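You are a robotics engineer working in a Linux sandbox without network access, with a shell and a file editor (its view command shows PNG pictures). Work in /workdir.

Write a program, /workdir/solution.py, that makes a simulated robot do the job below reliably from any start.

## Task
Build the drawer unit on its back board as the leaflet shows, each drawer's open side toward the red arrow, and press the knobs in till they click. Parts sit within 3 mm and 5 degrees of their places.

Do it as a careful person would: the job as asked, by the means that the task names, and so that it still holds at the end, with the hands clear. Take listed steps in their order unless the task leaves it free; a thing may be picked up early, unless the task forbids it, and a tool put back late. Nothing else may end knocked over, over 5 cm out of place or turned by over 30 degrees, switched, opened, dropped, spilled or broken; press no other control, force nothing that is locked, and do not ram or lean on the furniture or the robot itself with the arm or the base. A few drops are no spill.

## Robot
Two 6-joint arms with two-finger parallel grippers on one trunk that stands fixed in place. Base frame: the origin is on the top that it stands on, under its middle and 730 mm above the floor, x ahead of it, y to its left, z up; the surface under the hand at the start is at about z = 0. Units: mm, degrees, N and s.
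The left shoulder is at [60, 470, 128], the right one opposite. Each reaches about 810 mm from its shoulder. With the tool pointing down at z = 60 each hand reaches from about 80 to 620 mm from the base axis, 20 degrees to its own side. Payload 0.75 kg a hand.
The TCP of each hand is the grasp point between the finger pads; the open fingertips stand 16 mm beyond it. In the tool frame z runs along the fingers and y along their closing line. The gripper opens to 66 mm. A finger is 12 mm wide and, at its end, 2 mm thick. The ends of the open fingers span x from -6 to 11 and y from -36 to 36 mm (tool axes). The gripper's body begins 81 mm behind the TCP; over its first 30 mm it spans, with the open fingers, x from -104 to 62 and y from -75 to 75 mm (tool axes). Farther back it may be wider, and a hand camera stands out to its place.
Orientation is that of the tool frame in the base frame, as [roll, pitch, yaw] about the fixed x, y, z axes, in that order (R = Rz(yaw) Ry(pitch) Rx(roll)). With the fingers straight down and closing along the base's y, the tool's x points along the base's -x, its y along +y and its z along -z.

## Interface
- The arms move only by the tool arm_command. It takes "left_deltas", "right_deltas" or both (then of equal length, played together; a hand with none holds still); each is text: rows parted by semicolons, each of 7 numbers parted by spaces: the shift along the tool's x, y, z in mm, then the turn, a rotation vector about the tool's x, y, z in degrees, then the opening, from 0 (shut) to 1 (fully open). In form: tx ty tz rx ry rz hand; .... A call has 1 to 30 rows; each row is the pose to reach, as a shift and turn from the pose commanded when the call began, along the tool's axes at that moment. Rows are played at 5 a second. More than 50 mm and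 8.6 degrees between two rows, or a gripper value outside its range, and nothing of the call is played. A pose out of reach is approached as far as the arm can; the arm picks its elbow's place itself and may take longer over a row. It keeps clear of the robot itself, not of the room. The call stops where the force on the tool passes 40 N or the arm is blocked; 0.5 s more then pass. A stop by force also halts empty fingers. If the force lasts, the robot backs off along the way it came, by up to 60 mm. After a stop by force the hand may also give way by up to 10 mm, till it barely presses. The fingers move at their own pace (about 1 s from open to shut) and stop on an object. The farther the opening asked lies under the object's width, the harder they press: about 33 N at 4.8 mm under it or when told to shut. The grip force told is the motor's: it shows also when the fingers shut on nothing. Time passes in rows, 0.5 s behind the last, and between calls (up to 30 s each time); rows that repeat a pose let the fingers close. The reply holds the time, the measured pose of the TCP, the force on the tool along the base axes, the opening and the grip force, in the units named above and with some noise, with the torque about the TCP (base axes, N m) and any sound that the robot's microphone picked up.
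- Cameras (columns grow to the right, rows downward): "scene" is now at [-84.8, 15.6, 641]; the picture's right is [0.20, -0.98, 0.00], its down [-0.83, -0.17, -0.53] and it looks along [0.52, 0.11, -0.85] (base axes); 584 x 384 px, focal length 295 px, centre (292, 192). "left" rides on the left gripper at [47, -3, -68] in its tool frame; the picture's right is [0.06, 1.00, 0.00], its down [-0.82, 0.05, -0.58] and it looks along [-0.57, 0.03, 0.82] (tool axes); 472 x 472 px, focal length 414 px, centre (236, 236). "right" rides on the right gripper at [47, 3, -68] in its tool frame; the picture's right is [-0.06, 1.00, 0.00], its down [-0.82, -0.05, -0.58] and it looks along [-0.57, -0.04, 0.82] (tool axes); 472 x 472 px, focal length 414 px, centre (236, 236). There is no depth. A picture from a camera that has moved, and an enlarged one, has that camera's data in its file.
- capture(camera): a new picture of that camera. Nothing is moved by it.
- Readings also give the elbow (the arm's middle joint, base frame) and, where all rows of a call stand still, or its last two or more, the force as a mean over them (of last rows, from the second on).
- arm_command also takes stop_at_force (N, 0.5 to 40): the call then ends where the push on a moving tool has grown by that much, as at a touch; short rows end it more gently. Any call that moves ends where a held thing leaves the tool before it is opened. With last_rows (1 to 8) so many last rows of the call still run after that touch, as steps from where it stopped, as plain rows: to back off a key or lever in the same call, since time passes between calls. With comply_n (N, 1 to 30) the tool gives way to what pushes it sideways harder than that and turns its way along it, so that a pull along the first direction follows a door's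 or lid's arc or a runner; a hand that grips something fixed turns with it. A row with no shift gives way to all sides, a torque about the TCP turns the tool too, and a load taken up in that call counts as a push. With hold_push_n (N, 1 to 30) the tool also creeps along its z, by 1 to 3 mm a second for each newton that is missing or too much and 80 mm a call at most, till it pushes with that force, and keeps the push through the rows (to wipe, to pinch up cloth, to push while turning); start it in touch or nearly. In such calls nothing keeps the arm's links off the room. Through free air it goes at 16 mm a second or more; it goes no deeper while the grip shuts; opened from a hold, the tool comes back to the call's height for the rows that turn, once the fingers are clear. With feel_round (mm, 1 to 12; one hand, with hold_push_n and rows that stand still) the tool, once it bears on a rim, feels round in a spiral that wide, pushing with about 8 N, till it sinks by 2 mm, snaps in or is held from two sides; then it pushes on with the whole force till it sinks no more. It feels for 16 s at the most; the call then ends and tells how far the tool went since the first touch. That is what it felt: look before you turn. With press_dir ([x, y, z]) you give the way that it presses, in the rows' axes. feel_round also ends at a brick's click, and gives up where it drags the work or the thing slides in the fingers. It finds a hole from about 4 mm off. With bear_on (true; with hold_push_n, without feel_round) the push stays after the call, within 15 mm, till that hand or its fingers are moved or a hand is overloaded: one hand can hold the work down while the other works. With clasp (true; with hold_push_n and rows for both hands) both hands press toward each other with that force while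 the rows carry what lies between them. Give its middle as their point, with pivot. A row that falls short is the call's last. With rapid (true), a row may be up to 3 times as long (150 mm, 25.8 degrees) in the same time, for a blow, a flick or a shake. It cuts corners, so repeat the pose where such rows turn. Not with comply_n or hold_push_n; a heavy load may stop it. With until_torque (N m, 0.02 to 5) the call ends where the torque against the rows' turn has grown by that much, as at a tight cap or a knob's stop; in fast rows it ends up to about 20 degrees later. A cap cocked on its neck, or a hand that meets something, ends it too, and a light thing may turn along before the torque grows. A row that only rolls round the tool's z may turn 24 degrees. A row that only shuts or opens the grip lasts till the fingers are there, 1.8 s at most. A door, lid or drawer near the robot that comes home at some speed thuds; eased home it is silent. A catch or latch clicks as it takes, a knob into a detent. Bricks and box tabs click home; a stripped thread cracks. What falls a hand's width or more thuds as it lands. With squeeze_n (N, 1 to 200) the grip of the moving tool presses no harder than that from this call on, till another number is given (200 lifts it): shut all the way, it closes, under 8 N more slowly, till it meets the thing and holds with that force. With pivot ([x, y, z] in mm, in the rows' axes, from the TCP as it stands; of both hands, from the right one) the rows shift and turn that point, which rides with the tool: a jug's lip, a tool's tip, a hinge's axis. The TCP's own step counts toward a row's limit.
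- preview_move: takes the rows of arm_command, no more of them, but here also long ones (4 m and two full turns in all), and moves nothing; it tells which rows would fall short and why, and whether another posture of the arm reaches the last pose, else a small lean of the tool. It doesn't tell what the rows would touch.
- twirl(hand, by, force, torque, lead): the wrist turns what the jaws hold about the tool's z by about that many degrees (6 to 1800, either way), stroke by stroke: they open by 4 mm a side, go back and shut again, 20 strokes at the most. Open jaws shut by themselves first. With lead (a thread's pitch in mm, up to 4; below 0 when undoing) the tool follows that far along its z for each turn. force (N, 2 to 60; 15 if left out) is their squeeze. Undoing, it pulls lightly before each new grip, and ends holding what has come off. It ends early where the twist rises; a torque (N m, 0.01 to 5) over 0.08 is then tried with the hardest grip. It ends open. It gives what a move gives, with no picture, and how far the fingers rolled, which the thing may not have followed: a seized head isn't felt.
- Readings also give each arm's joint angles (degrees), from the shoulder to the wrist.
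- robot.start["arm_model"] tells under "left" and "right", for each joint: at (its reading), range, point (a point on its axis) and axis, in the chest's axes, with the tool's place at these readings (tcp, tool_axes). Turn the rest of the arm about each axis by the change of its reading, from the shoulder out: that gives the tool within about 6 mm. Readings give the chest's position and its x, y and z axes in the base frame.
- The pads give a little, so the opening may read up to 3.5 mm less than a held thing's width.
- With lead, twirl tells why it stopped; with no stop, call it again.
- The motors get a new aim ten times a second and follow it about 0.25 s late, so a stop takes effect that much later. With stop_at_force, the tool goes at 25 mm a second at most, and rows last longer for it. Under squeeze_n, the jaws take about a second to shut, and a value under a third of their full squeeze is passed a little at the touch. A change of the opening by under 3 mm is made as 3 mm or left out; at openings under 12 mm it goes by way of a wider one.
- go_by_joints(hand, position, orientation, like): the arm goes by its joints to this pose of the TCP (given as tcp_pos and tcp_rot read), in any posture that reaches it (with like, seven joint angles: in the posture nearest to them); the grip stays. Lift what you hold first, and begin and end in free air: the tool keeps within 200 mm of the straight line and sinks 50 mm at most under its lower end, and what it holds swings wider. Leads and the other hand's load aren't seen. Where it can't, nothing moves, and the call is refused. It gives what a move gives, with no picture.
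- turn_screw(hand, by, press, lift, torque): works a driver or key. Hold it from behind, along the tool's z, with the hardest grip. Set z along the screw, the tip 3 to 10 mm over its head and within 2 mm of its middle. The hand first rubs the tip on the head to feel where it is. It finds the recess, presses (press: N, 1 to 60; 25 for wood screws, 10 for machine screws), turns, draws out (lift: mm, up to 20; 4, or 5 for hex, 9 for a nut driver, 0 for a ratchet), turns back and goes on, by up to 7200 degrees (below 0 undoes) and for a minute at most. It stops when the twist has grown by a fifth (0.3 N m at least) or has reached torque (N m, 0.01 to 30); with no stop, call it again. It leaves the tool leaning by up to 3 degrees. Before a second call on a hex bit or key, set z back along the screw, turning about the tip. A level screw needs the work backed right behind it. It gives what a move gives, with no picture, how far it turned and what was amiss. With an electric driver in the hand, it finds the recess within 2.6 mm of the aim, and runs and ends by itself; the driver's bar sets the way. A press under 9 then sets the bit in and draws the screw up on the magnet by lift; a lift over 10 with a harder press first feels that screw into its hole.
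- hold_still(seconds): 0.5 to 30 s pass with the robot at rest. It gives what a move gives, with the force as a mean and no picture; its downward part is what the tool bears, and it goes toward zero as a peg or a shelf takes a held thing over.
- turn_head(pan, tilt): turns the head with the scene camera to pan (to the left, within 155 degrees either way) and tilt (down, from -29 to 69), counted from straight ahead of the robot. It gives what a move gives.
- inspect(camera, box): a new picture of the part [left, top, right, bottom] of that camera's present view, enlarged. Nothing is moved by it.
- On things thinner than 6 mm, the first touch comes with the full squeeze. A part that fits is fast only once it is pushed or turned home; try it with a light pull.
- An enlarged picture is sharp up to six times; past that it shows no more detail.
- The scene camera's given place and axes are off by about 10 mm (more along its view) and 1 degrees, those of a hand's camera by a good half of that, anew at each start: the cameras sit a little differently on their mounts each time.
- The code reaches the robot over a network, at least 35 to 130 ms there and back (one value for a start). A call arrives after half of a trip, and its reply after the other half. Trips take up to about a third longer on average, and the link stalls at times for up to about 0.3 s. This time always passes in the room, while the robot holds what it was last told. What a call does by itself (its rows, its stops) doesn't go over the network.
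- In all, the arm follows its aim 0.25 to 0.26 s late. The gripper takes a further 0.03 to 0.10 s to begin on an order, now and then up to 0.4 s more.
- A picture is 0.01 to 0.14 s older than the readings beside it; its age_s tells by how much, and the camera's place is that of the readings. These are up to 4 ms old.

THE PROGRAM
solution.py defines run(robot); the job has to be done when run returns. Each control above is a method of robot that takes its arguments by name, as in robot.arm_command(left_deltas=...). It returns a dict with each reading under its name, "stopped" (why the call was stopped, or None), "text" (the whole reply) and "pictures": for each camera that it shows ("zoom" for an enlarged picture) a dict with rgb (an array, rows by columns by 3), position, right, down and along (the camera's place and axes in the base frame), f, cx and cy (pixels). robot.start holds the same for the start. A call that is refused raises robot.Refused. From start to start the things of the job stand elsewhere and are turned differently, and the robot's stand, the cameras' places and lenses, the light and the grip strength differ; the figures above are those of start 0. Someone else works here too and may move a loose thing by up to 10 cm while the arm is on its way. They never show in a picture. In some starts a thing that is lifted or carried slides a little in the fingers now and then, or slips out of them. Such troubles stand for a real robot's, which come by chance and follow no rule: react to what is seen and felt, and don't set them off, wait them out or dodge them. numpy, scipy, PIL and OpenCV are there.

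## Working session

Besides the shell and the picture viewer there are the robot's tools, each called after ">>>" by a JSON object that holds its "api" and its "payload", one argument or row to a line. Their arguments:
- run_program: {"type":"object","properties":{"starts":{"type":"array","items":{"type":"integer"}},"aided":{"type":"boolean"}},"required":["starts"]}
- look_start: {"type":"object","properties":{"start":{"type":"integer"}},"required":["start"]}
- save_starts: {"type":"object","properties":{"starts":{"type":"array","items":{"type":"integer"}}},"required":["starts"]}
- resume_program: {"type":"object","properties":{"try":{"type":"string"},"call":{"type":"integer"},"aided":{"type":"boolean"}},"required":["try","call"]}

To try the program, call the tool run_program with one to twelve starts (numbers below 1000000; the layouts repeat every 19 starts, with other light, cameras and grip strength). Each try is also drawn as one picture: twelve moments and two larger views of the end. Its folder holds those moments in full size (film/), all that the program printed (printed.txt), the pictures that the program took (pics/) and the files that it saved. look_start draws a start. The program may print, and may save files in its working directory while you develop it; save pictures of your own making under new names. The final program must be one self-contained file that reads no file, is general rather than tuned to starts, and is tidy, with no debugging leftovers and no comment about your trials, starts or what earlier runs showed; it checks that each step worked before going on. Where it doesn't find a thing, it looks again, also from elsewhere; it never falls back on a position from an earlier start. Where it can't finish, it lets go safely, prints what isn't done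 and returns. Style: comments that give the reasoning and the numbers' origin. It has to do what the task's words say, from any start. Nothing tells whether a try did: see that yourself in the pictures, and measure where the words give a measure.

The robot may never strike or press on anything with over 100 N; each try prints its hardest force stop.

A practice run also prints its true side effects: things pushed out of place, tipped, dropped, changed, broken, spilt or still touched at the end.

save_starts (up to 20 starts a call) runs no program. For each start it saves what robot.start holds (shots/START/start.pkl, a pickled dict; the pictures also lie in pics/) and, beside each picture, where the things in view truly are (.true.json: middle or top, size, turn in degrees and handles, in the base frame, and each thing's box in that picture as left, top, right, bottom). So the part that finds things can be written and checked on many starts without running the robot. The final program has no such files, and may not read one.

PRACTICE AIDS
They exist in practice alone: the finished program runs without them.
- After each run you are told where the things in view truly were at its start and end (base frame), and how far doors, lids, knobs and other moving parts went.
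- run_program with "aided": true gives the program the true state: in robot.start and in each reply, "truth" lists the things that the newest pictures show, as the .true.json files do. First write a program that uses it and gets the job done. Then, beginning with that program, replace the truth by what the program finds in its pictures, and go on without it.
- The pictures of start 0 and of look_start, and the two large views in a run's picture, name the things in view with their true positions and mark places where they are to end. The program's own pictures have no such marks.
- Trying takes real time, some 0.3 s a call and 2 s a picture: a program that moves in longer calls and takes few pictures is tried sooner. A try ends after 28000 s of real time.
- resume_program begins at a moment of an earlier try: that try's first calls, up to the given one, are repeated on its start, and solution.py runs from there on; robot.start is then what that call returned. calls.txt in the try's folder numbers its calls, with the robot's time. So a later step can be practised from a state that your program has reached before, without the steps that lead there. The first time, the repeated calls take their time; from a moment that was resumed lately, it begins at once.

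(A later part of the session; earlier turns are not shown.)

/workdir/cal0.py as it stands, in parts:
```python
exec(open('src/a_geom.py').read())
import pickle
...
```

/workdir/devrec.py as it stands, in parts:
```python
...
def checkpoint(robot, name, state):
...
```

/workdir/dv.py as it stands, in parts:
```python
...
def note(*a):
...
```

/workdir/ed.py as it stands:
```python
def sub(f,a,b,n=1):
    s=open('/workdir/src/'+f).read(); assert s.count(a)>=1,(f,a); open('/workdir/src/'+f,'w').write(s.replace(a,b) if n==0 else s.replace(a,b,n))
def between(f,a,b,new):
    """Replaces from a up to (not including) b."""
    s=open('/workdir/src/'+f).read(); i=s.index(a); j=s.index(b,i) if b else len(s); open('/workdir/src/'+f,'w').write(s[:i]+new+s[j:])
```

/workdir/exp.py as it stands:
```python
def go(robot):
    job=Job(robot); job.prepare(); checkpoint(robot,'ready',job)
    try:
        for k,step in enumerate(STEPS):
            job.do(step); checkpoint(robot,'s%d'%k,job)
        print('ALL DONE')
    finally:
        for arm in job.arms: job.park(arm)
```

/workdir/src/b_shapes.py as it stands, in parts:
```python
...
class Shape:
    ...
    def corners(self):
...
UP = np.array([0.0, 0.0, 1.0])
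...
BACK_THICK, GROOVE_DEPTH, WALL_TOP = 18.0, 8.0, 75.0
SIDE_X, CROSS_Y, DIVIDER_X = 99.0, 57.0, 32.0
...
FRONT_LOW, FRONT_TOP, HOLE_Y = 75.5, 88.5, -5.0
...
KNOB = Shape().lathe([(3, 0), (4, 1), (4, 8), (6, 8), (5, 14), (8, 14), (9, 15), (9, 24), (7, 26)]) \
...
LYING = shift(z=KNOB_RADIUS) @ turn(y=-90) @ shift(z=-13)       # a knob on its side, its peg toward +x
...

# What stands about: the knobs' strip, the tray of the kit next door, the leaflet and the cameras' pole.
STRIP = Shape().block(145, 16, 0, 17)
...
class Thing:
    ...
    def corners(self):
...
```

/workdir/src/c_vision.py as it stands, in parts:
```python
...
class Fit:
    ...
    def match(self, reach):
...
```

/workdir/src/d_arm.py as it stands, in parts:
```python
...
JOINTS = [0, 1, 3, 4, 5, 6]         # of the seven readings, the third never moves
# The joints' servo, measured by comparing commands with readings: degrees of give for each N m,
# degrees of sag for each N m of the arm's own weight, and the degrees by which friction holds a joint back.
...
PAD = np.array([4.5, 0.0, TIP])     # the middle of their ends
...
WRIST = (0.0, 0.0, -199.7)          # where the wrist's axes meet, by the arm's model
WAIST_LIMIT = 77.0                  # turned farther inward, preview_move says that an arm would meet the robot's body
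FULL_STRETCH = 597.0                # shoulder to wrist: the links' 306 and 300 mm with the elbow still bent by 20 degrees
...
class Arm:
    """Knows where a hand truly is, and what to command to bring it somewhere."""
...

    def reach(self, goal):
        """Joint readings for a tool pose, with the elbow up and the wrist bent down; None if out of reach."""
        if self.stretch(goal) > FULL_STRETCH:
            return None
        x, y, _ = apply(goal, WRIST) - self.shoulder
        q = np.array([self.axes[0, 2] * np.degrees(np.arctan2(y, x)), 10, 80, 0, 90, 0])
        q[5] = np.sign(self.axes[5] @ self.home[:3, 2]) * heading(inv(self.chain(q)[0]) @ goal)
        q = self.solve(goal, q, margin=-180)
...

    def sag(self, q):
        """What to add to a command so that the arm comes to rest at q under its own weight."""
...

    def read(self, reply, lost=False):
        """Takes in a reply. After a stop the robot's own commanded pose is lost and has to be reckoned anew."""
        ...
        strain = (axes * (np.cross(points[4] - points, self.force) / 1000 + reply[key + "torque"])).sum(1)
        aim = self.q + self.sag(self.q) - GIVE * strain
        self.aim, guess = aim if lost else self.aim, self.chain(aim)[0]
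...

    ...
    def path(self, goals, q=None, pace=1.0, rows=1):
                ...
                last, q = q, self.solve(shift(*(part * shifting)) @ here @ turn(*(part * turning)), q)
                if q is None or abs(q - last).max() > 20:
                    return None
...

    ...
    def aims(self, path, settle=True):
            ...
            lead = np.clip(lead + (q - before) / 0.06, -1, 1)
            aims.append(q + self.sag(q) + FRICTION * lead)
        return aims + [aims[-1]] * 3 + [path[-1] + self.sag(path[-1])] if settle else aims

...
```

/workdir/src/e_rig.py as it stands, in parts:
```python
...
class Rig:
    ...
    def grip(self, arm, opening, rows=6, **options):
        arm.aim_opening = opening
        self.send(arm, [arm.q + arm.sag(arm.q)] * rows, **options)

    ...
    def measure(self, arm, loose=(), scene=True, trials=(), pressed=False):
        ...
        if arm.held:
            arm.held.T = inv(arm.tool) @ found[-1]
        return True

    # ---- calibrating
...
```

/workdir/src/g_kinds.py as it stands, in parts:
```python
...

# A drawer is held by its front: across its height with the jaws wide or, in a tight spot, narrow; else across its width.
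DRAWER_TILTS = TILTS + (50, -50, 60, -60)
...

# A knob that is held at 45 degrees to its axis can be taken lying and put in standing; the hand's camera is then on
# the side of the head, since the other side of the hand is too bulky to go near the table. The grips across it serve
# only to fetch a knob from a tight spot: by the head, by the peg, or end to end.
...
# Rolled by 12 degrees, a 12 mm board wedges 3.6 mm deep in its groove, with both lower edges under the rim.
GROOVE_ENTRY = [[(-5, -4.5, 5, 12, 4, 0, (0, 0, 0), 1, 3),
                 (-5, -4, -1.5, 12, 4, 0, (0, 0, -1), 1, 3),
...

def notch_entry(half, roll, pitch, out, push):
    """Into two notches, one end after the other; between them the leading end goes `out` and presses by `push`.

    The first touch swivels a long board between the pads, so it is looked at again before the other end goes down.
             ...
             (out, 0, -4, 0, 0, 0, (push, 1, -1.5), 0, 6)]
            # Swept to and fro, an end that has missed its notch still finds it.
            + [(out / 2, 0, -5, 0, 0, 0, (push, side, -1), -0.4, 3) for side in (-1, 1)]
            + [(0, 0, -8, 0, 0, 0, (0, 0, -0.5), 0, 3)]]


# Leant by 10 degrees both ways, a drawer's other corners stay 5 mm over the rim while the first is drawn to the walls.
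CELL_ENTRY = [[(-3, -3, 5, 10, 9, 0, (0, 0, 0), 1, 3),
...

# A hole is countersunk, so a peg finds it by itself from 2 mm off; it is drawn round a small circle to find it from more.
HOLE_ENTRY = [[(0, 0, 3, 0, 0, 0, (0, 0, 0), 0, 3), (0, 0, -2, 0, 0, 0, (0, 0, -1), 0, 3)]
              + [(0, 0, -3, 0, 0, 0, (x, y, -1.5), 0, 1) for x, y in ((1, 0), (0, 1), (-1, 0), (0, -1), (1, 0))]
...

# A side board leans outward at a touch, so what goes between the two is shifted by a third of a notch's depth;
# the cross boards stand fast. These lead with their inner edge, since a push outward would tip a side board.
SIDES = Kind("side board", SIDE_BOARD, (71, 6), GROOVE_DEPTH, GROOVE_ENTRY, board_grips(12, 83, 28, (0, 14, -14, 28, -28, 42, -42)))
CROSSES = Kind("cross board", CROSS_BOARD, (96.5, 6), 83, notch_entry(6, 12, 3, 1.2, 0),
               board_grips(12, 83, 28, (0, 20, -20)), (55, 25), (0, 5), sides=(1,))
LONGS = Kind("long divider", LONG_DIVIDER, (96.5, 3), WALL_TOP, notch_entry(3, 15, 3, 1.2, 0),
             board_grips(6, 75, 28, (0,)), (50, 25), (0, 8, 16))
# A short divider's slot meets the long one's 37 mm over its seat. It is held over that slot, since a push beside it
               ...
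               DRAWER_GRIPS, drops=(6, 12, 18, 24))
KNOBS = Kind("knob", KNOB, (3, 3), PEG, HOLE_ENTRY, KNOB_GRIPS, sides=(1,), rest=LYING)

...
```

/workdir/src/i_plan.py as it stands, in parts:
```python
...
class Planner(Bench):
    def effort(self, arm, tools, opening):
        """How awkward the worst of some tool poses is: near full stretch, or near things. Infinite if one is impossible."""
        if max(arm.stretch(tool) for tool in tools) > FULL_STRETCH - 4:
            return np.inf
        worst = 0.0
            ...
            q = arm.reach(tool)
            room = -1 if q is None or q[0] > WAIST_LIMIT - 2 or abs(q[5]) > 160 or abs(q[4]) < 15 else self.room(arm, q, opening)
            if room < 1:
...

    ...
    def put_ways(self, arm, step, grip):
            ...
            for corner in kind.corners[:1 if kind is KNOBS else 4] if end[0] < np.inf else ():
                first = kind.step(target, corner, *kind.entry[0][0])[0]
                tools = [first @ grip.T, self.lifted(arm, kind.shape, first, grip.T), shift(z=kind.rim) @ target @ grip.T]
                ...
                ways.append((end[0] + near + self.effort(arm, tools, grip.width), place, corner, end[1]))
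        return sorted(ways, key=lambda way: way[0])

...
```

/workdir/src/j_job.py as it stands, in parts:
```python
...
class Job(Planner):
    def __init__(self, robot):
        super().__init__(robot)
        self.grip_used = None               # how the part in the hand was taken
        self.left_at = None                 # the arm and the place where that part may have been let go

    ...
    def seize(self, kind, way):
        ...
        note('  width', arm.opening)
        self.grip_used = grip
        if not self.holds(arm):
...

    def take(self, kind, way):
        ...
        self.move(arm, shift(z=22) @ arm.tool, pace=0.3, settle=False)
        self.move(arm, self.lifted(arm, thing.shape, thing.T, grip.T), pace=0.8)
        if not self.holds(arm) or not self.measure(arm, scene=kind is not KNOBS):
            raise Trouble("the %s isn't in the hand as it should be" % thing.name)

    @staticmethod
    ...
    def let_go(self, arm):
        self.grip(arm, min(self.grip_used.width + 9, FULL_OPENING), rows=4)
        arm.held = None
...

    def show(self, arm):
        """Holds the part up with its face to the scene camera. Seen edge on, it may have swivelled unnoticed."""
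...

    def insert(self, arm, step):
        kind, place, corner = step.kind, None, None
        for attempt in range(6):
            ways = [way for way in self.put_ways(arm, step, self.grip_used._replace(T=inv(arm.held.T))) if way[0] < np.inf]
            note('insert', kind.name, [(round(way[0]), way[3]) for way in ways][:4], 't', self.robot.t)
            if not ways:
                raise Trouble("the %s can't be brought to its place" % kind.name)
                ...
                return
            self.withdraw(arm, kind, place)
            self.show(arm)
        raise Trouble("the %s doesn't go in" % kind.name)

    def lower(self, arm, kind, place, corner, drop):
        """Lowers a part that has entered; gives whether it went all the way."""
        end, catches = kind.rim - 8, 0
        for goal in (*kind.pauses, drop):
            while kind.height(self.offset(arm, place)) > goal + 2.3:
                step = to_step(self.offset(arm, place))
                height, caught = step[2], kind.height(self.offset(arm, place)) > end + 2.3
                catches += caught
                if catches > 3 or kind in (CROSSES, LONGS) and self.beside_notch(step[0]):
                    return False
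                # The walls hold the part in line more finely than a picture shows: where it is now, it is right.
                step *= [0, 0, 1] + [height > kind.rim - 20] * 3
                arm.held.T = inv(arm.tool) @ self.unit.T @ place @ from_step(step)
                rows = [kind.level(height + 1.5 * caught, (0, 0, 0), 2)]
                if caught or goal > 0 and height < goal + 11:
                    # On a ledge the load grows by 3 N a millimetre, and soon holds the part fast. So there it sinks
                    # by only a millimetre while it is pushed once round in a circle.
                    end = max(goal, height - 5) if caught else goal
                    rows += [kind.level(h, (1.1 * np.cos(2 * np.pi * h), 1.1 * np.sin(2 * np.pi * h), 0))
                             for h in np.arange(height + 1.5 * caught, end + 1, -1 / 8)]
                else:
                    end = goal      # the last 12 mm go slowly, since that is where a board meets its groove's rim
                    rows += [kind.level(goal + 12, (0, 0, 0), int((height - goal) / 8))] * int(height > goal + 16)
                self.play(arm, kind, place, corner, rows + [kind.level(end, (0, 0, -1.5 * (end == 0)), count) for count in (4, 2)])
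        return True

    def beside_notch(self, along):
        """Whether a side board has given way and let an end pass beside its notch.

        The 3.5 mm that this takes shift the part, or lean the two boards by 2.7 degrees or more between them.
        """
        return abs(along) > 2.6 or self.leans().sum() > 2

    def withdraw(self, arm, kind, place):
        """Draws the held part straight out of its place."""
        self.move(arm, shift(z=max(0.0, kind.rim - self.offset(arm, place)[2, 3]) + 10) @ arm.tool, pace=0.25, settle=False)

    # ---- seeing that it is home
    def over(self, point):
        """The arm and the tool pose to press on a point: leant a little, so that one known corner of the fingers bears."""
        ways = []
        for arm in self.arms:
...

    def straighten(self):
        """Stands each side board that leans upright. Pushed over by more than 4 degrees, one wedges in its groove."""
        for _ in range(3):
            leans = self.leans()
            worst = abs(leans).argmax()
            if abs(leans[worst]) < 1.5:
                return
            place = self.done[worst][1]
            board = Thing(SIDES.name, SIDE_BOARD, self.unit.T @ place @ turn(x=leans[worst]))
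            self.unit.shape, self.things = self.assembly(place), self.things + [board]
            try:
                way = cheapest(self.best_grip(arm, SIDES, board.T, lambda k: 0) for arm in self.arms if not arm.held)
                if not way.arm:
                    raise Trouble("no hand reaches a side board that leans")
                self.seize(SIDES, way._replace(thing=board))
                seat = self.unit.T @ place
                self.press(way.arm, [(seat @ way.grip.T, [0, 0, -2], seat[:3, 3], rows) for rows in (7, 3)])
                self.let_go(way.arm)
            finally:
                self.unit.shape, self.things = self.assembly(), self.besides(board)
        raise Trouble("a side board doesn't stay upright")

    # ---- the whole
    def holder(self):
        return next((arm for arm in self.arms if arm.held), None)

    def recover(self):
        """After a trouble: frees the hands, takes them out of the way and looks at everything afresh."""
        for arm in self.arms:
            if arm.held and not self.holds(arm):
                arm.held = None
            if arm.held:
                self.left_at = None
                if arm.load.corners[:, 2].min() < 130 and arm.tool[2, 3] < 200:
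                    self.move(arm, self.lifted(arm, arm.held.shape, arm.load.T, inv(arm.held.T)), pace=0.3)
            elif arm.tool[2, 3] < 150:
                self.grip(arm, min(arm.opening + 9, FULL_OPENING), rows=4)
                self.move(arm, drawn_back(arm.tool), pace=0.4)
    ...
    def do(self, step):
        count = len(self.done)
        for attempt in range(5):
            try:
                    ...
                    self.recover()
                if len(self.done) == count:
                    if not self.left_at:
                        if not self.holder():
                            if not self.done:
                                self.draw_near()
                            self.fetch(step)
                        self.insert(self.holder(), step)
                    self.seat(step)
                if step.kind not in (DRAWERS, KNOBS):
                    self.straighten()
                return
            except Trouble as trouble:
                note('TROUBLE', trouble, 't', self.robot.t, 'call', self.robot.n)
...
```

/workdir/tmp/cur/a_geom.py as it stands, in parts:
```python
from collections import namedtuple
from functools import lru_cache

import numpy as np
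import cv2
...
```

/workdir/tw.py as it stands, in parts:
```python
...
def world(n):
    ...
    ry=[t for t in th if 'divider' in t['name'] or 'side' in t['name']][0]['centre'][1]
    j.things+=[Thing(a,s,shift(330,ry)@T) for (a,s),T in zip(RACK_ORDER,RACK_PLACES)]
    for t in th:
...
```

View /workdir/tmp/a.png

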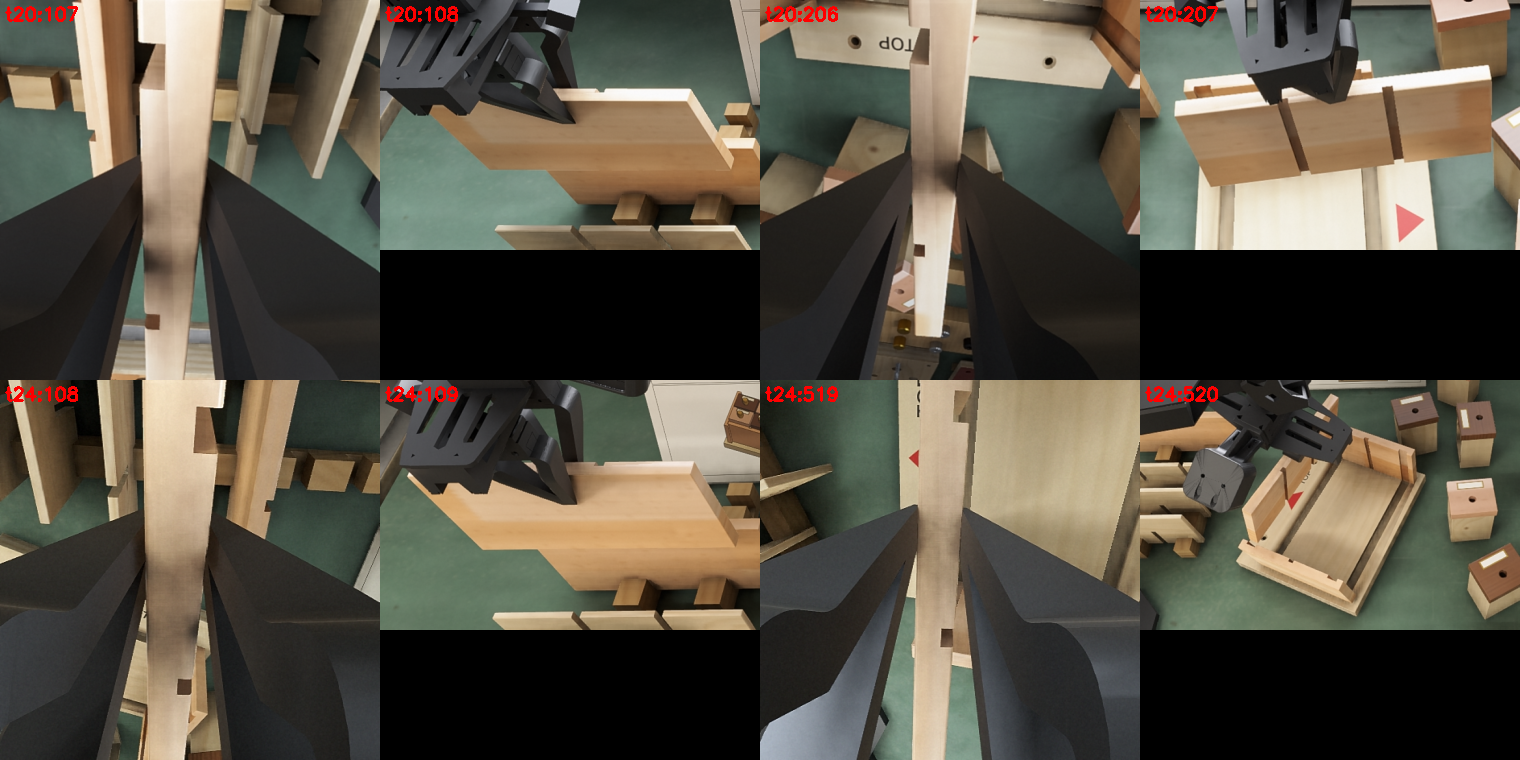

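```bash
cd /workdir && cat > slide.py <<'EOF'
import re,sys,numpy as np
def trace(f):
    best=None; out=[]; z=0; x=0; a=0; last=None; t=None
    L=open(f).read().replace('\n   ',' ').split('\n')
    L2=[]
    for l in L:
        if L2 and not re.match(r'^(  [a-zA-Z]|[a-zA-Z])',l): L2[-1]+=' '+l
        else: L2.append(l)
    groups=[]
    for l in L2:
        if l.startswith('  measure'):
            m=re.findall(r'\[([^\]]*)\]',l); v=np.array(m[3].split(),float); merit=int(l.split()[-1])
            if groups and groups[-1][0]=='m' : groups[-1][1].append((merit,m[0],v))
            else: groups.append(['m',[(merit,m[0],v)]])
        else: groups.append(['l',l])
    return groups
if __name__=='__main__':
  for s in sys.argv[2:]:
    print('==',s); line=''
    for kind,g in trace('runs/%03d_start%s/notes.txt'%(int(sys.argv[1]),s)):
        if kind=='l':
            if g.startswith('plan'): print(line[:330]); line=g[5:16]+':'
            if g.startswith('insert'): line+=' @%s'%g.split()[-1].split('.')[0]
        else:
            merit,names,v=max(g,key=lambda e:e[0])
            if len(v) in (12,15) and abs(v[-4])>0.9: line+=' %+.1f'%v[-4]
    print(line[:330])
EOF
python3 slide.py 20 20 24 22 26 33
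```

```text
== 20

side board : @97
side board : +5.2 @129
cross board: +5.1 @166 +1.2 @220 @253 @281 +5.5 @318 @344 +2.8 @374
cross board: @404 @423 @443 @463 @483 @502 @527 +5.0 @548 +5.0 @566 @586 @606 @625 @651 @672 @691 @711 @731 @750 +5.3
== 24

side board : @95
side board : @132
cross board: @168 @205 +2.8 @246 @287 @334 @382 @441 @477 +1.3 @525 @573 @620 @662 @710 +3.7 @752 @793 +6.8 @832 @873 @914 @962 @999 @1040
== 22

side board : +2.7 @69
side board : +1.4 @107
cross board: @139 @166 @178 @190 @208 @224 @247 @265 @276 @286 @298 @316 @334 @357 @376 @386 @398 @410 @430 @446 @456 @466 @477 @489 @509 @526 @538 @550 @562 @574
== 26

side board : @70
side board : @104 @132
cross board: @182 @210 @230 @244 @270 @285 @305 @324 @338 @353 @371 @385 @406 @425 @439 @460 @474 @486 @504 @523 @537 @559 @580 @594 @613 @632 @644 @667 @681 @695
== 33

side board : @104
side board : @149
cross board: @181
cross board: @234 @263 @294 @314 @357 @385 @426 @454 @486
long divide: @538
short divid: @590 -2.4 +3.0 @623 @638
short divid: @701
drawer dark: @773 +1.0 +1.7
drawer pale: @829
drawer dark: @871
drawer pale: @916
drawer dark:
drawer dark: @1006
drawer pale: @1059
knob None 1: @1132
knob None 1: -1.2 @1180 @1184 @1184 @1184 @1184
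```

```bash
cd /workdir && python3 sn.py 20 37 'plan side' 't 125' insert,off,played,TROUBLE,FAULT | cut -c1-130; python3 - <<'EOF'
import pickle
log=pickle.load(open('runs/020_start37/calls.pkl','rb'))
for n,name,k,r in log[58:70]:
    if name=='arm_command': print(n,r['left_joint angles'],r['left_tcp_pos'])
EOF
python3 sn.py 20 26 'call 55' 'plan cross' insert,off,played,TROUBLE,FAULT | cut -c1-130;  python3 sn.py 20 33 'brass' 't 1184.80 call 687' | cut -c1-150 | grep -v '^ m\|^  m'
```

```text
insert side board [(0, 0), (0, 0)] t 98.2
TROUBLE the left hand can't reach a pose t 106.5 call 69
insert side board [(0, 0), (0, 0)] t 114.6
59 [11.2, 13.8, 0.0, 101.4, 0.3, 64.9, 100.4] [452.5, 391.3, 77.6]
60 [10.8, 12.7, 0.0, 99.1, 0.4, 69.0, 100.1] [452.4, 393.7, 96.6]
61 [11.1, 8.0, 0.0, 87.8, 0.6, 84.6, 100.7] [449.9, 391.7, 187.1]
64 [66.8, -10.1, 0.0, 109.3, 8.5, 90.9, 145.7] [138.4, 212.7, 191.1]
67 [67.3, -4.8, 0.0, 121.9, 8.6, 73.5, 143.6] [136.2, 213.8, 101.0]
70 [67.5, -10.3, 0.0, 110.0, 8.3, 90.9, 146.4] [134.6, 214.8, 189.1]
insert side board [(0, 0), (0, 0), (0, 0), (0, 0)] t 104.0
  played [2.1 1.8 3.5 0.3 -0.0 0.0] [-4.3 1.1 18.3]
  off [4.5 0.0 3.9 0.1 -3.6 -0.1]
  FAULT 0 0.8
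TROUBLE the left arm has no free way t 120.6 call 73
insert side board [(0, 0), (0, 0), (0, 0), (0, 0)] t 132.8
  played [0.7 0.5 -0.4 0.1 -0.2 0.0] [-3.2 -1.5 13.5]
  off [-0.4 -0.2 0.3 0.5 -0.1 0.0]
brass [[494.0, -279.0], [444.0, -280.0], [370.0, -314.0], [315.0, -479.0], [314.0, -417.0], [272.0, -321.0], [258.0, -480.0], [257.0, -418.0], [199.0,
  knob [432.0 -275.9 10.] [0. 0. 1.] 0.9
  knob [481.3 -275.3 10.] [0. 0. 1.] 0.8
  knob [367.6 -302.3 9.] [0.3 -0.9 0.] 0.6
  knob [284.4 -335.8 9.] [-0.5 0.8 0.] 0.9
  knob [187.1 -302.0 9.] [0.6 0.7 0.] 0.8
  knob [204.1 -333.4 9.] [-0.9 0.1 0.] 0.7
plan knob None 11.5 ('right', ([432.0, -275.9, 10.]), 40, 18, False) t 1116.8 call 653
  at grip [-2.4 -0.4 1.3 -0.2 -0.2 -0.2]
  width 16.6
insert knob [(15, 0), (23, 0)] t 1132.4
  played [0.4 -0.4 0.8 0.0 -0.1 -0.0] [0.9 0.8 10.4]
  off [0.1 -1.2 0.9 0.0 -0.3 -0.1]
  pressed [0, 0, -10] [1.2 -0.5 -1.5] [6.9 12.3 24.4] True
  seat True [-0.4 -0.0 -0.9 0.0 0.4 -0.0] True
checkpoint s13 after call 677 t 1165.0
plan knob None 11.6 ('right', ([481.3, -275.3, 10.]), 45, 18, False) t 1165.0 call 677
  at grip [-1.4 -1.3 2.9 0.3 0.2 -0.0]
  width 16.9
insert knob [] t 1180.5
TROUBLE the knob can't be brought to its place t 1180.5 call 684
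again unit 0.7 [0.0 0.0 0. 0. 0. -0.0]
insert knob [] t 1184.8
TROUBLE the knob can't be brought to its place t 1184.8 call 686
again unit 0.7 [-0.0 0.0 0. 0. 0. -0.]
insert knob [] t 1184.8
```

```bash
cd /workdir && cp -r src tmp/src_r20 && python3 - <<'EOF'
from ed import *
# ---- arm model
between('d_arm.py', "# The joints' servo", 'FULL_OPENING', '''# The joints' servo, measured by comparing commands with readings: degrees of give for each N m, degrees of sag for
# each N m of the arm's own weight, and the degrees by which friction holds a joint back. The shoulder's friction
# grows with its load, and is greater on the way up.
GIVE = np.array([0.3, 0.46, 0.28, 1.1, 0.7, 4.0])
SAG = np.array([0.0, -0.175, -0.105, -0.7, -0.3, 0.0])
FRICTION = np.array([0.16, 0.51, 0.44, 0.15, 0.23, 0.22])
LOADED_FRICTION = np.array([0.0, 0.08, 0.0, 0.0, 0.0, 0.0])
SKEW = np.array([0.0, -0.2, 0.0, 0.0, 0.0, 0.0])
''')
between('d_arm.py', '    def sag(self, q):', '    def read(self', '''    def moments(self, q):
        """The N m on each joint from the arm's own weight, and from a newton that hangs in the fingers."""
        T, p, axes = self.chain(q)
        middles = [p[1] + 0.7 * (p[2] - p[1]), (p[2] + p[3]) / 2, (p[3] + p[4]) / 2, p[4], apply(T, [-10, 0, -115]), apply(T, [0, 0, 30])]
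        levers = np.triu((np.cross(UP, np.array(middles) - p[:, None]) * axes[:, None]).sum(2), -1) / 1000
        return levers[:, :5] @ [7.7, 3.1, 4.0, 1.1, 5.9], levers[:, 5]      # N, as usual for an arm of this size

    def aim_for(self, q, lead=0.0):
        """The command that brings the joints to q. lead: 1 or -1 for a joint on its way up or down, 0 for one at rest."""
        own, hanging = self.moments(q)
        weight = WEIGHTS[self.held.name] if self.held else 0.0
        return q + SAG * own - GIVE * hanging * weight + SKEW + (FRICTION + LOADED_FRICTION * abs(own)) * lead

''')
sub('d_arm.py', 'aim = self.q + self.sag(self.q) - GIVE * strain', 'aim = self.q + SAG * self.moments(self.q)[0] - GIVE * strain')
sub('d_arm.py', 'aims.append(q + self.sag(q) + FRICTION * lead)', 'aims.append(self.aim_for(q, lead))')
sub('d_arm.py', '[path[-1] + self.sag(path[-1])]', '[self.aim_for(path[-1])]')
sub('e_rig.py', '[arm.q + arm.sag(arm.q)]', '[arm.aim_for(arm.q)]')
sub('j_job.py', '[arm.q + arm.sag(arm.q)]', '[arm.aim_for(arm.q)]')
sub('b_shapes.py', '# What stands about:', '''# In N, from the volumes of the wood and the brass.
WEIGHTS = {"side board": 0.65, "cross board": 0.85, "long divider": 0.4, "short divider": 0.2, "drawer": 0.6, "knob": 0.3}

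# What stands about:''')
sub('d_arm.py', '''    def reach(self, goal):
        """Joint readings for a tool pose, with the elbow up and the wrist bent down; None if out of reach."""
        if self.stretch(goal) > FULL_STRETCH:
            return None
        x, y, _ = apply(goal, WRIST) - self.shoulder
        q = np.array([self.axes[0, 2] * np.degrees(np.arctan2(y, x)), 10, 80, 0, 90, 0])
''', '''    def waist(self, goal):
        x, y, _ = apply(inv(self.base) @ goal, WRIST) - self.points[1]
        return self.axes[0, 2] * np.degrees(np.arctan2(y, x)) - self.offsets[0]

    def in_range(self, goal):
        """Whether the wrist can be where a tool pose needs it, with a little to spare for corrections."""
        return self.stretch(goal) < FULL_STRETCH - 4 and self.waist(goal) < WAIST_LIMIT - 1.8

    def reach(self, goal):
        """Joint readings for a tool pose, with the elbow up and the wrist bent down; None if out of reach."""
        if self.stretch(goal) > FULL_STRETCH:
            return None
        q = np.array([self.waist(goal), 10, 80, 0, 90, 0])
''')
sub('i_plan.py', '''        if max(arm.stretch(tool) for tool in tools) > FULL_STRETCH - 4:
''', '''        if not all(arm.in_range(tool) for tool in tools):
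''')
sub('i_plan.py', 'q is None or q[0] > WAIST_LIMIT - 2 or abs', 'q is None or abs')
between('i_plan.py', '''                first = kind.step(target, corner, *kind.entry[0][0])[0]''', '        return sorted(ways', '''                poses = [kind.step(target, corner, *row)[0] for phase in kind.entry for row in phase]
                if all(arm.in_range(T @ grip.T) for T in poses):
                    tools = [poses[0] @ grip.T, self.lifted(arm, kind.shape, poses[0], grip.T), shift(z=kind.rim) @ target @ grip.T]
                    # The end that is farther from the fingers leads best: it gives way and so doesn't wedge.
                    cost = 2 * (np.sign(corner[0]) * grip.T[0, 3] > 15)
                    # A drawer is drawn against a divider rather than against a side board, which would lean.
                    cost += 10 * (kind is DRAWERS and abs(apply(place, corner)[0]) > 2 * DIVIDER_X)
                    ways.append((end[0] + cost + self.effort(arm, tools, grip.width), place, corner, end[1]))
''')
# ---- kinds
sub('g_kinds.py', '''            # Swept to and fro, an end that has missed its notch still finds it.
            + [(out / 2, 0, -5, 0, 0, 0, (push, side, -1), -0.4, 3) for side in (-1, 1)]
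            + [(0, 0, -8, 0, 0, 0, (0, 0, -0.5), 0, 3)]]''', '''            + [(out / 2, 0, -6, 0, 0, 0, (push, side, -1), -0.4, 3) for side in (-1, 1)]
            + [(0, 0, -9, 0, 0, 0, (0, 0, -0.5), 0, 3)]]''')
sub('g_kinds.py', 'notch_entry(6, 12, 3, 1.2, 0)', 'notch_entry(6, 12, 3.5, 1.2, 0)')
sub('g_kinds.py', 'notch_entry(3, 15, 3, 1.2, 0)', 'notch_entry(3, 15, 3.5, 1.2, 0)')
sub('g_kinds.py', 'board_grips(12, 83, 28, (0, 14', 'board_grips(12, 83, 32, (0, 14')
sub('g_kinds.py', 'board_grips(12, 83, 28, (0, 20, -20)), (55, 25)', 'board_grips(12, 83, 32, (0, 20, -20)), (45, 25)')
sub('g_kinds.py', 'board_grips(6, 75, 28, (0,)), (50, 25)', 'board_grips(6, 75, 32, (0,)), (40, 20)')
between('g_kinds.py', 'GROOVE_ENTRY = ', '\n\ndef notch_entry', '''GROOVE_ENTRY = [[(-5, -4.5, 4, 12, 4, 0, (0, 0, 0), 1, 3),
                 (-5, -4, -2.5, 12, 4, 0, (0, 0, -1), 1, 3),
                 (-4, 0, -3.5, 10, 4, 0, (0, 1.2, -2), 1, 3),
                 (-3, 0, -4.5, 0, 4, 0, (0, 1.2, -2), 1, 5),
                 (0, 0, -4.5, 0, 3.5, 0, (1, 1.2, -2), 1, 3),
                 (0, 0, -6, 0, 0, 0, (1, 0.8, -2), 1, 5),
                 (0, 0, -8, 0, 0, 0, (0.3, 0, -4), 0, 3),
                 (0, 0, -8, 0, 0, 0, (0, 0, -4), 0, 2)]]
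''')
between('g_kinds.py', "# Leant by 10 degrees both ways", '# A hole is countersunk', '''# Leant by 10 degrees both ways, a drawer's other corners stay 3 mm over the rim while the first is drawn to the walls.
CELL_ENTRY = [[(-3, -3, 4, 10, 9, 0, (0, 0, 0), 1, 3),
               (-3, -3, -5.5, 10, 9, 0, (0, 0, 0), 1, 3),
               (0, 0, -5.5, 10, 9, 0, (0.9, 0.9, 0), 1, 4),
               (0, 0, -5.5, 9, 8, 0, (0.9, 0.9, 0), 1, 2),
               (0, 0, -6.5, 0, 0, 0, (0.8, 0.8, -0.5), 1, 7),
               (0.5, 0.5, -11, 0, 0, 0, (0, 0, -0.5), 0, 3)]]

''')
between('g_kinds.py', "HOLE_ENTRY = ", '# A side board leans outward', '''HOLE_ENTRY = [[(0, 0, 2, 0, 0, 0, (0, 0, 0), 0, 3), (0, 0, -3, 0, 0, 0, (0, 0, -1), 0, 3)]
              + [(0, 0, -4, 0, 0, 0, (x, y, -2), 0, 1) for x, y in ((1, 0), (0, 1), (-1, 0), (0, -1), (1, 0))]
              + [(0, 0, -6, 0, 0, 0, (0, 0, -3), 0, 4)]]

''')
sub('g_kinds.py', 'KNOB_GRIPS, sides=(1,), rest=LYING)', 'KNOB_GRIPS, drops=(0, 3), sides=(1,), rest=LYING)')
between('g_kinds.py', "# A drawer is held by its front", '\n# A knob that is held', '''# A drawer is held by its front: across its height, deep and with the jaws wide or, in a tight spot, less deep and narrow;
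# else across its width.
DRAWER_TILTS = TILTS + (50, -50, 60, -60)
DRAWER_GRIPS = [grip._replace(T=turn(z=yaw) @ grip.T)
                for yaw, width, depth, gap, cost in ((0, 51, 18, 7.5, 0), (0, 51, 13, 7.5, 6), (0, 51, 13, 4, 12), (90, 61, 13, 2.5, 20))
                for grip in grips((0, 0, FRONT_TOP - depth), 0, width, gap, DRAWER_TILTS, cost=cost)]
''')
# ---- job
sub('j_job.py', '''        self.grip_used = None               # how the part in the hand was taken
''', '''        self.taken = None                   # the way by which the thing in the hand was taken
''')
sub('j_job.py', 'self.grip_used = grip', 'self.taken = way')
sub('j_job.py', 'self.grip_used', 'self.taken.grip', 0)
sub('j_job.py', '''        self.move(arm, self.lifted(arm, thing.shape, thing.T, grip.T), pace=0.8)
        if not self.holds(arm) or not self.measure(arm, scene=kind is not KNOBS):
            raise Trouble("the %s isn't in the hand as it should be" % thing.name)
''', '''        self.move(arm, self.lifted(arm, thing.shape, way.T, grip.T), pace=0.8)
        self.see_load(arm)

    def see_load(self, arm):
        if not self.holds(arm) or not self.measure(arm, scene=arm.held.shape is not KNOB):
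            raise Trouble("the %s isn't in the hand as it should be" % arm.held.name)
''')
between('j_job.py', '    def show(self, arm):', '    def insert(self', '''    def withdraw(self, arm, kind, place):
        """Draws the held part out, and back over where it was taken: from there the scene camera sees it and the unit."""
        self.move(arm, shift(z=max(0.0, kind.rim - self.offset(arm, place)[2, 3]) + 10) @ arm.tool, pace=0.25, settle=False)
        self.move(arm, self.lifted(arm, kind.shape, arm.load.T, inv(arm.held.T)), pace=0.7, settle=False)
        self.travel(arm, self.lifted(arm, kind.shape, self.taken.T, self.taken.grip.T))
        self.see_load(arm)

''')
sub('j_job.py', '''        for attempt in range(6):
            ways = [way''', '''        for attempt in range(6):
            if kind in (CROSSES, LONGS):
                self.straighten()
            ways = [way''')
sub('j_job.py', '''            self.withdraw(arm, kind, place)
            self.show(arm)
''', '''            self.withdraw(arm, kind, place)
''')
between('j_job.py', '    def lower(self', '    # ---- seeing that it is home', '''    def lower(self, arm, kind, place, corner, drop):
        """Lowers a part that has entered; gives whether it went all the way."""
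        end, catches, sweeps = kind.rim - 9, 0, 0
        for goal in (*kind.pauses, drop):
            while kind.height(self.offset(arm, place)) > goal + 2.3:
                step = to_step(self.offset(arm, place))
                height, caught = step[2], kind.height(self.offset(arm, place)) > end + 3
                astray = kind in (CROSSES, LONGS) and (not sweeps or self.beside_notch(place, step))
                catches, sweeps = catches + (caught and not astray), sweeps + astray
                if catches > 3 or sweeps > 3:
                    return False
                # The walls hold the part in line more finely than a picture shows: where it is now, it is right.
                step *= [0, 0, 1] + [height > kind.rim - 20] * 3 if not astray else 1
                arm.held.T = inv(arm.tool) @ self.unit.T @ place @ from_step(step)
                rows = [kind.level(height + 1.5 * caught, (0, 0, 0), 2)]
                if astray:
                    # Swung slowly to and fro, an end that rubs on a side board beside its notch drops into it.
                    end, swing = height - (10 if sweeps == 1 else 3), 1.5 + sweeps
                    rows += [(-0.4 * step[0] * np.sign(corner[0]), trail / 2, h - kind.rim, 0, 0, trail, (0, 0, 0), 0, count)
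                             for h, trail, count in zip(np.linspace(height, end, 5), (0, swing, -swing, swing / 2), (2, 4, 8, 6))]
                elif caught or goal > 0 and height < goal + 11:
                    # On a ledge the load soon holds the part fast. So there it sinks by only a millimetre while it is
                    # pushed once round in a circle.
                    end = max(goal, height - 5) if caught else goal
                    rows += [kind.level(h, (1.1 * np.cos(2 * np.pi * h), 1.1 * np.sin(2 * np.pi * h), 0))
                             for h in np.arange(height + 1.5 * caught, end + 1, -1 / 8)]
                else:
                    end = goal      # the last 12 mm go slowly, since that is where a board meets its groove's rim
                    rows += [kind.level(goal + 12, (0, 0, 0), int((height - goal) / 8))] * int(height > goal + 16)
                self.play(arm, kind, place, corner, rows + [kind.level(end, (0, 0, -0.5 - 2 * (end == 0)), count) for count in (4, 2)])
        return True

    def beside_notch(self, place, step):
        """Whether an end of the held part reaches less than a fifth of the 3.5 mm into its notch."""
        along = step[0] * place[0, 0] * np.array([1, -1])
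        depths = 3.5 + along - np.radians(self.leans()) * (step[2] + place[2, 3] + GROOVE_DEPTH)
        note('  depths', depths)
        return depths.min() < 0.7

''')
between('j_job.py', '    def straighten(self):', '    # ---- the whole', '''    def straighten(self):
        """Pushes upright each side board that leans; pushed over by more than 4 degrees, one wedges in its groove.

        It is pushed at its upper edge by the face of the board in the hand, or else by the side of the shut fingers.
        """
        for _ in range(4):
            leans, holder = self.leans(), self.holder()
            worst = abs(leans).argmax()
            if abs(leans[worst]) < 2:
                return
            seat, out, ways = self.unit.T @ self.done[worst][1], -np.sign(leans[worst]), []
            if holder:
                half, tools = holder.held.shape.corners()[:, 1].max(), [turn(z=yaw) @ inv(holder.held.T) for yaw in (0, 180)]
            else:
                half, tools = 7.5, [grip.T for grip in grips((0, 0, 0), 0, 0, 0, TILTS)]        # a finger, 12 mm behind its end
            for arm, tool, x in product([holder] if holder else self.arms, tools, (0, 35, -35)):
                near, far = (seat @ shift(x, out * (6 + half + gap), 83 - 12) @ tool for gap in (0, 6 + 1.5 * abs(leans[worst])))
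                cost = self.effort(arm, [far, shift(z=40) @ far], arm.opening * bool(holder)) + 0.4 * (180 - lean(far)) + 0.1 * abs(x)
                if cost < np.inf and arm.in_range(near) and self.room(arm, arm.reach(far), 0, arm.held) > 2:
                    ways.append((cost, arm, near, far))
            if not ways:
                break
            _, arm, near, far = cheapest(ways)
            note('straighten', leans, arm.side)
            self.park(self.other(arm))
            arm.aim_opening = 0
            self.travel(arm, shift(z=40) @ far)
            self.measure(arm, [(self.unit, UNIT_SLACK)])
            self.move(arm, far, pace=0.4)
            # Once a cross board is in, there is something to push against.
            force = -out * seat[:3, 1] * (1.0 if len(self.done) > 2 else 0.0)
            self.press(arm, [(near, force, apply(near, PAD), rows) for rows in (7, 3)])
            self.move(arm, far, shift(z=40) @ far, pace=0.4)
            self.park(arm)
        raise Trouble("a side board doesn't stay upright")

''')
sub('j_job.py', '''                if len(self.done) == count:
                    if not self.left_at:
                        if not self.holder():
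                            if not self.done:
                                self.draw_near()
                            self.fetch(step)
                        self.insert(self.holder(), step)
                    self.seat(step)
                if step.kind not in (DRAWERS, KNOBS):
                    self.straighten()
                return
''', '''                if not self.left_at:
                    if not self.holder():
                        if not self.done:
                            self.draw_near()
                        self.fetch(step)
                    self.insert(self.holder(), step)
                self.seat(step)
                return
''')
sub('j_job.py', '''        count = len(self.done)
''', '')
sub('a_geom.py', 'from functools import lru_cache\n', 'from functools import lru_cache\nfrom itertools import product\n')
sub('e_rig.py', '''            arm.held.T = inv(arm.tool) @ found[-1]
''', '''            arm.held.T = inv(arm.tool) @ found[-1]
            note('  held', to_step(arm.held.T @ self.taken.grip.T))
''')
open('exp.py','w').write('''def go(robot):
    job=Job(robot); job.prepare(); checkpoint(robot,'ready',job)
    try:
        for k,step in enumerate(STEPS[:NSTEPS]):
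            job.do(step); checkpoint(robot,'s%d'%k,job)
        for arm in job.arms: job.park(arm)
        job.straighten()
        print('ALL DONE')
    finally:
        for arm in job.arms: job.park(arm)
NSTEPS=19
''')
EOF
python3 - <<'EOF'
from dv import *
import importlib
start=pickle.load(open('shots/0/start.pkl','rb')); a=Arm('left',start)
q=np.array([30,10,80,20,80,40.]); T,p,axes=a.chain(q)
middles=[p[1]+0.7*(p[2]-p[1]),(p[2]+p[3])/2,(p[3]+p[4])/2,p[4],apply(T,[-10,0,-115])]; w=[7.7,3.1,4.0,1.1,5.9]
print([round(axes[j]@sum(np.cross(m-p[j],[0,0,-x]) for m,x in zip(middles[max(j-1,0):],w[max(j-1,0):]))/1000,3) for j in range(6)]); print(a.moments(q)); print(a.waist(T), a.limits[5])
EOF
sed -i 's/    j.things+=\[Thing(a,s,shift(330,ry)@T) for (a,s),T in zip(RACK_ORDER,RACK_PLACES)\]/&+[Thing("rack",RAILS,shift(330,ry))]/' tw.py; ./build.sh exp.py
```

```text
[np.float64(0.0), np.float64(5.7), np.float64(3.542), np.float64(-0.13), np.float64(0.123), np.float64(0.022)]
(array([ 0.  ,  5.7 ,  3.54, -0.13,  0.12,  0.02]), array([ 0.  ,  0.45,  0.34, -0.08,  0.04,  0.  ]))
30.0012616836342 [-171.  171.]
2057 solution.py
```

```bash
cd /workdir && python3 - <<'EOF'
from ed import *
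sub('j_job.py', '''                # The walls hold the part in line more finely than a picture shows: where it is now, it is right.
                step *= [0, 0, 1] + [height > kind.rim - 20] * 3 if not astray else 1
                arm.held.T = inv(arm.tool) @ self.unit.T @ place @ from_step(step)
''', '''                if not astray:
                    # The walls hold the part in line more finely than a picture shows: where it is now, it is right.
                    # Only the side boards don't, since they give way.
                    step *= [kind in (CROSSES, LONGS), 0, 1] + [height > kind.rim - 20] * 3
                    arm.held.T = inv(arm.tool) @ self.unit.T @ place @ from_step(step)
''')
EOF
./build.sh exp.py; (timeout 500 python3 tw.py "range(0,19,2)" 13 > tmp/tw0.txt 2>&1 &) ; timeout 500 python3 tw.py "range(1,19,2)" 13 > tmp/tw1.txt 2>&1; sleep 20; cat tmp/tw0.txt tmp/tw1.txt | cut -c1-200
```

```text
2059 solution.py
0 strain 17 MOVE l [20.  0.] 0 w9 ->0 l6/0 l0/0 l6/0 l0/0 l0/0 l3/0 l3/0 l15/10 l13/20 l26/30 l29/10 l44/20 l45/40 7.8s
2 strain 0 l7/0 l0/0 l6/0 l0/0 l0/0 l3/0 l3/0 l30/20 l19/20 r21/30 r39/50 r31/30 r36/20 14.7s
4 strain 0 l6/0 l0/0 l6/0 l0/0 l0/0 l3/0 l3/0 r54/50 l46/40 l20/20 l60/30 r62/0>l27/10 l58/50 35.7s
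6 strain 0 l6/0 l0/0 l6/0 l0/0 l0/0 l3/0 l3/0 l19/10 r51/0>l12/20 r63/40>l12/20 r46/30 r95/20>l22/0 l55/30 35.1s
8 strain 21 MOVE l [20. 10.] 0 w9 ->0 l6/0 l0/0 l6/0 l0/0 l0/0 l3/0 l3/0 l16/10 l29/20 l33/30 l44/10 r59/40 r59/0>l23/0 27.4s
10 strain 55 MOVE l [40.  0.] -16 w9 ->0 l15/0 l0/0 l6/0 l0/0 l0/0 l3/0 l3/0 l55/20 l27/30 r59/0>l24/20 r69/0>l34/20 r53/20 r72/10>l33/20 38.6s
12 strain 0 l6/0 l6/0 l6/0 l0/0 l0/0 l3/0 l3/0 l8/10 l20/10 l27/30 l34/30 l47/10 l59/40 16.0s
14 strain 107 MOVE l [100.  60.] 0 w9 ->0 l6/0 l0/0 l6/0 l0/0 l0/0 l3/0 l3/0 r54/30 l26/20 l23/20 r46/20 r60/0>l25/10 l43/40 25.7s
1 strain 34 MOVE l [30. 20.] 0 w9 ->0 l6/0 l0/0 l6/0 l0/0 l0/0 l3/0 l3/0 l19/20 l14/20 r55/20>l12/20 l32/10 l86/60>l27/10 l50/50 43.8s
3 strain 0 l10/0 l0/0 l6/0 l0/0 l0/0 l3/0 l3/0 l33/30 l21/20 r33/60 l41/20 r39/50 r36/40 19.7s
5 strain 68 MOVE l [30. 30.] -24 w41 ->9 l6/0 l0/0 l6/0 l0/0 l0/0 l3/0 l3/0 l16/10 l18/20 l41/30 r59/0>l23/0 l55/30 r66/20>l17/10 29.0s
7 strain 0 l6/0 l0/0 l6/0 l0/0 l0/0 l3/0 l3/0 l19/20 l8/10 l20/10 l38/30 r36/40 r56/20 12.3s
9 strain 1 l6/0 l0/0 l6/0 l0/0 l0/0 l3/0 l3/0 l35/20 l16/10 r51/0>l16/10 l37/30 l58/50 l42/40 18.6s
11 strain 0 l6/0 l0/0 l6/0 l0/0 l0/0 l3/0 l3/0 l20/10 l18/10 r24/40 l36/30 l39/50 r35/40 15.8s
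13 strain 7 l6/0 l0/0 l6/0 l0/0 l0/0 l3/0 l3/0 l20/10 l14/20 l33/40 r49/30 r60/40 l41/30 12.7s
15 strain 45 MOVE l [-10.  40.] -8 w9 ->0 l28/0 l0/0 l8/0 l0/0 l0/0 l3/0 l3/0 r24/40 r20/30 r15/20 l48/50 r26/20 r27/10 12.0s
17 strain 0 l6/0 l0/0 l6/0 l0/0 l0/0 l3/0 l3/0 l20/30 l32/40 r32/60 l41/20 r45/50 r40/50 19.2s
```

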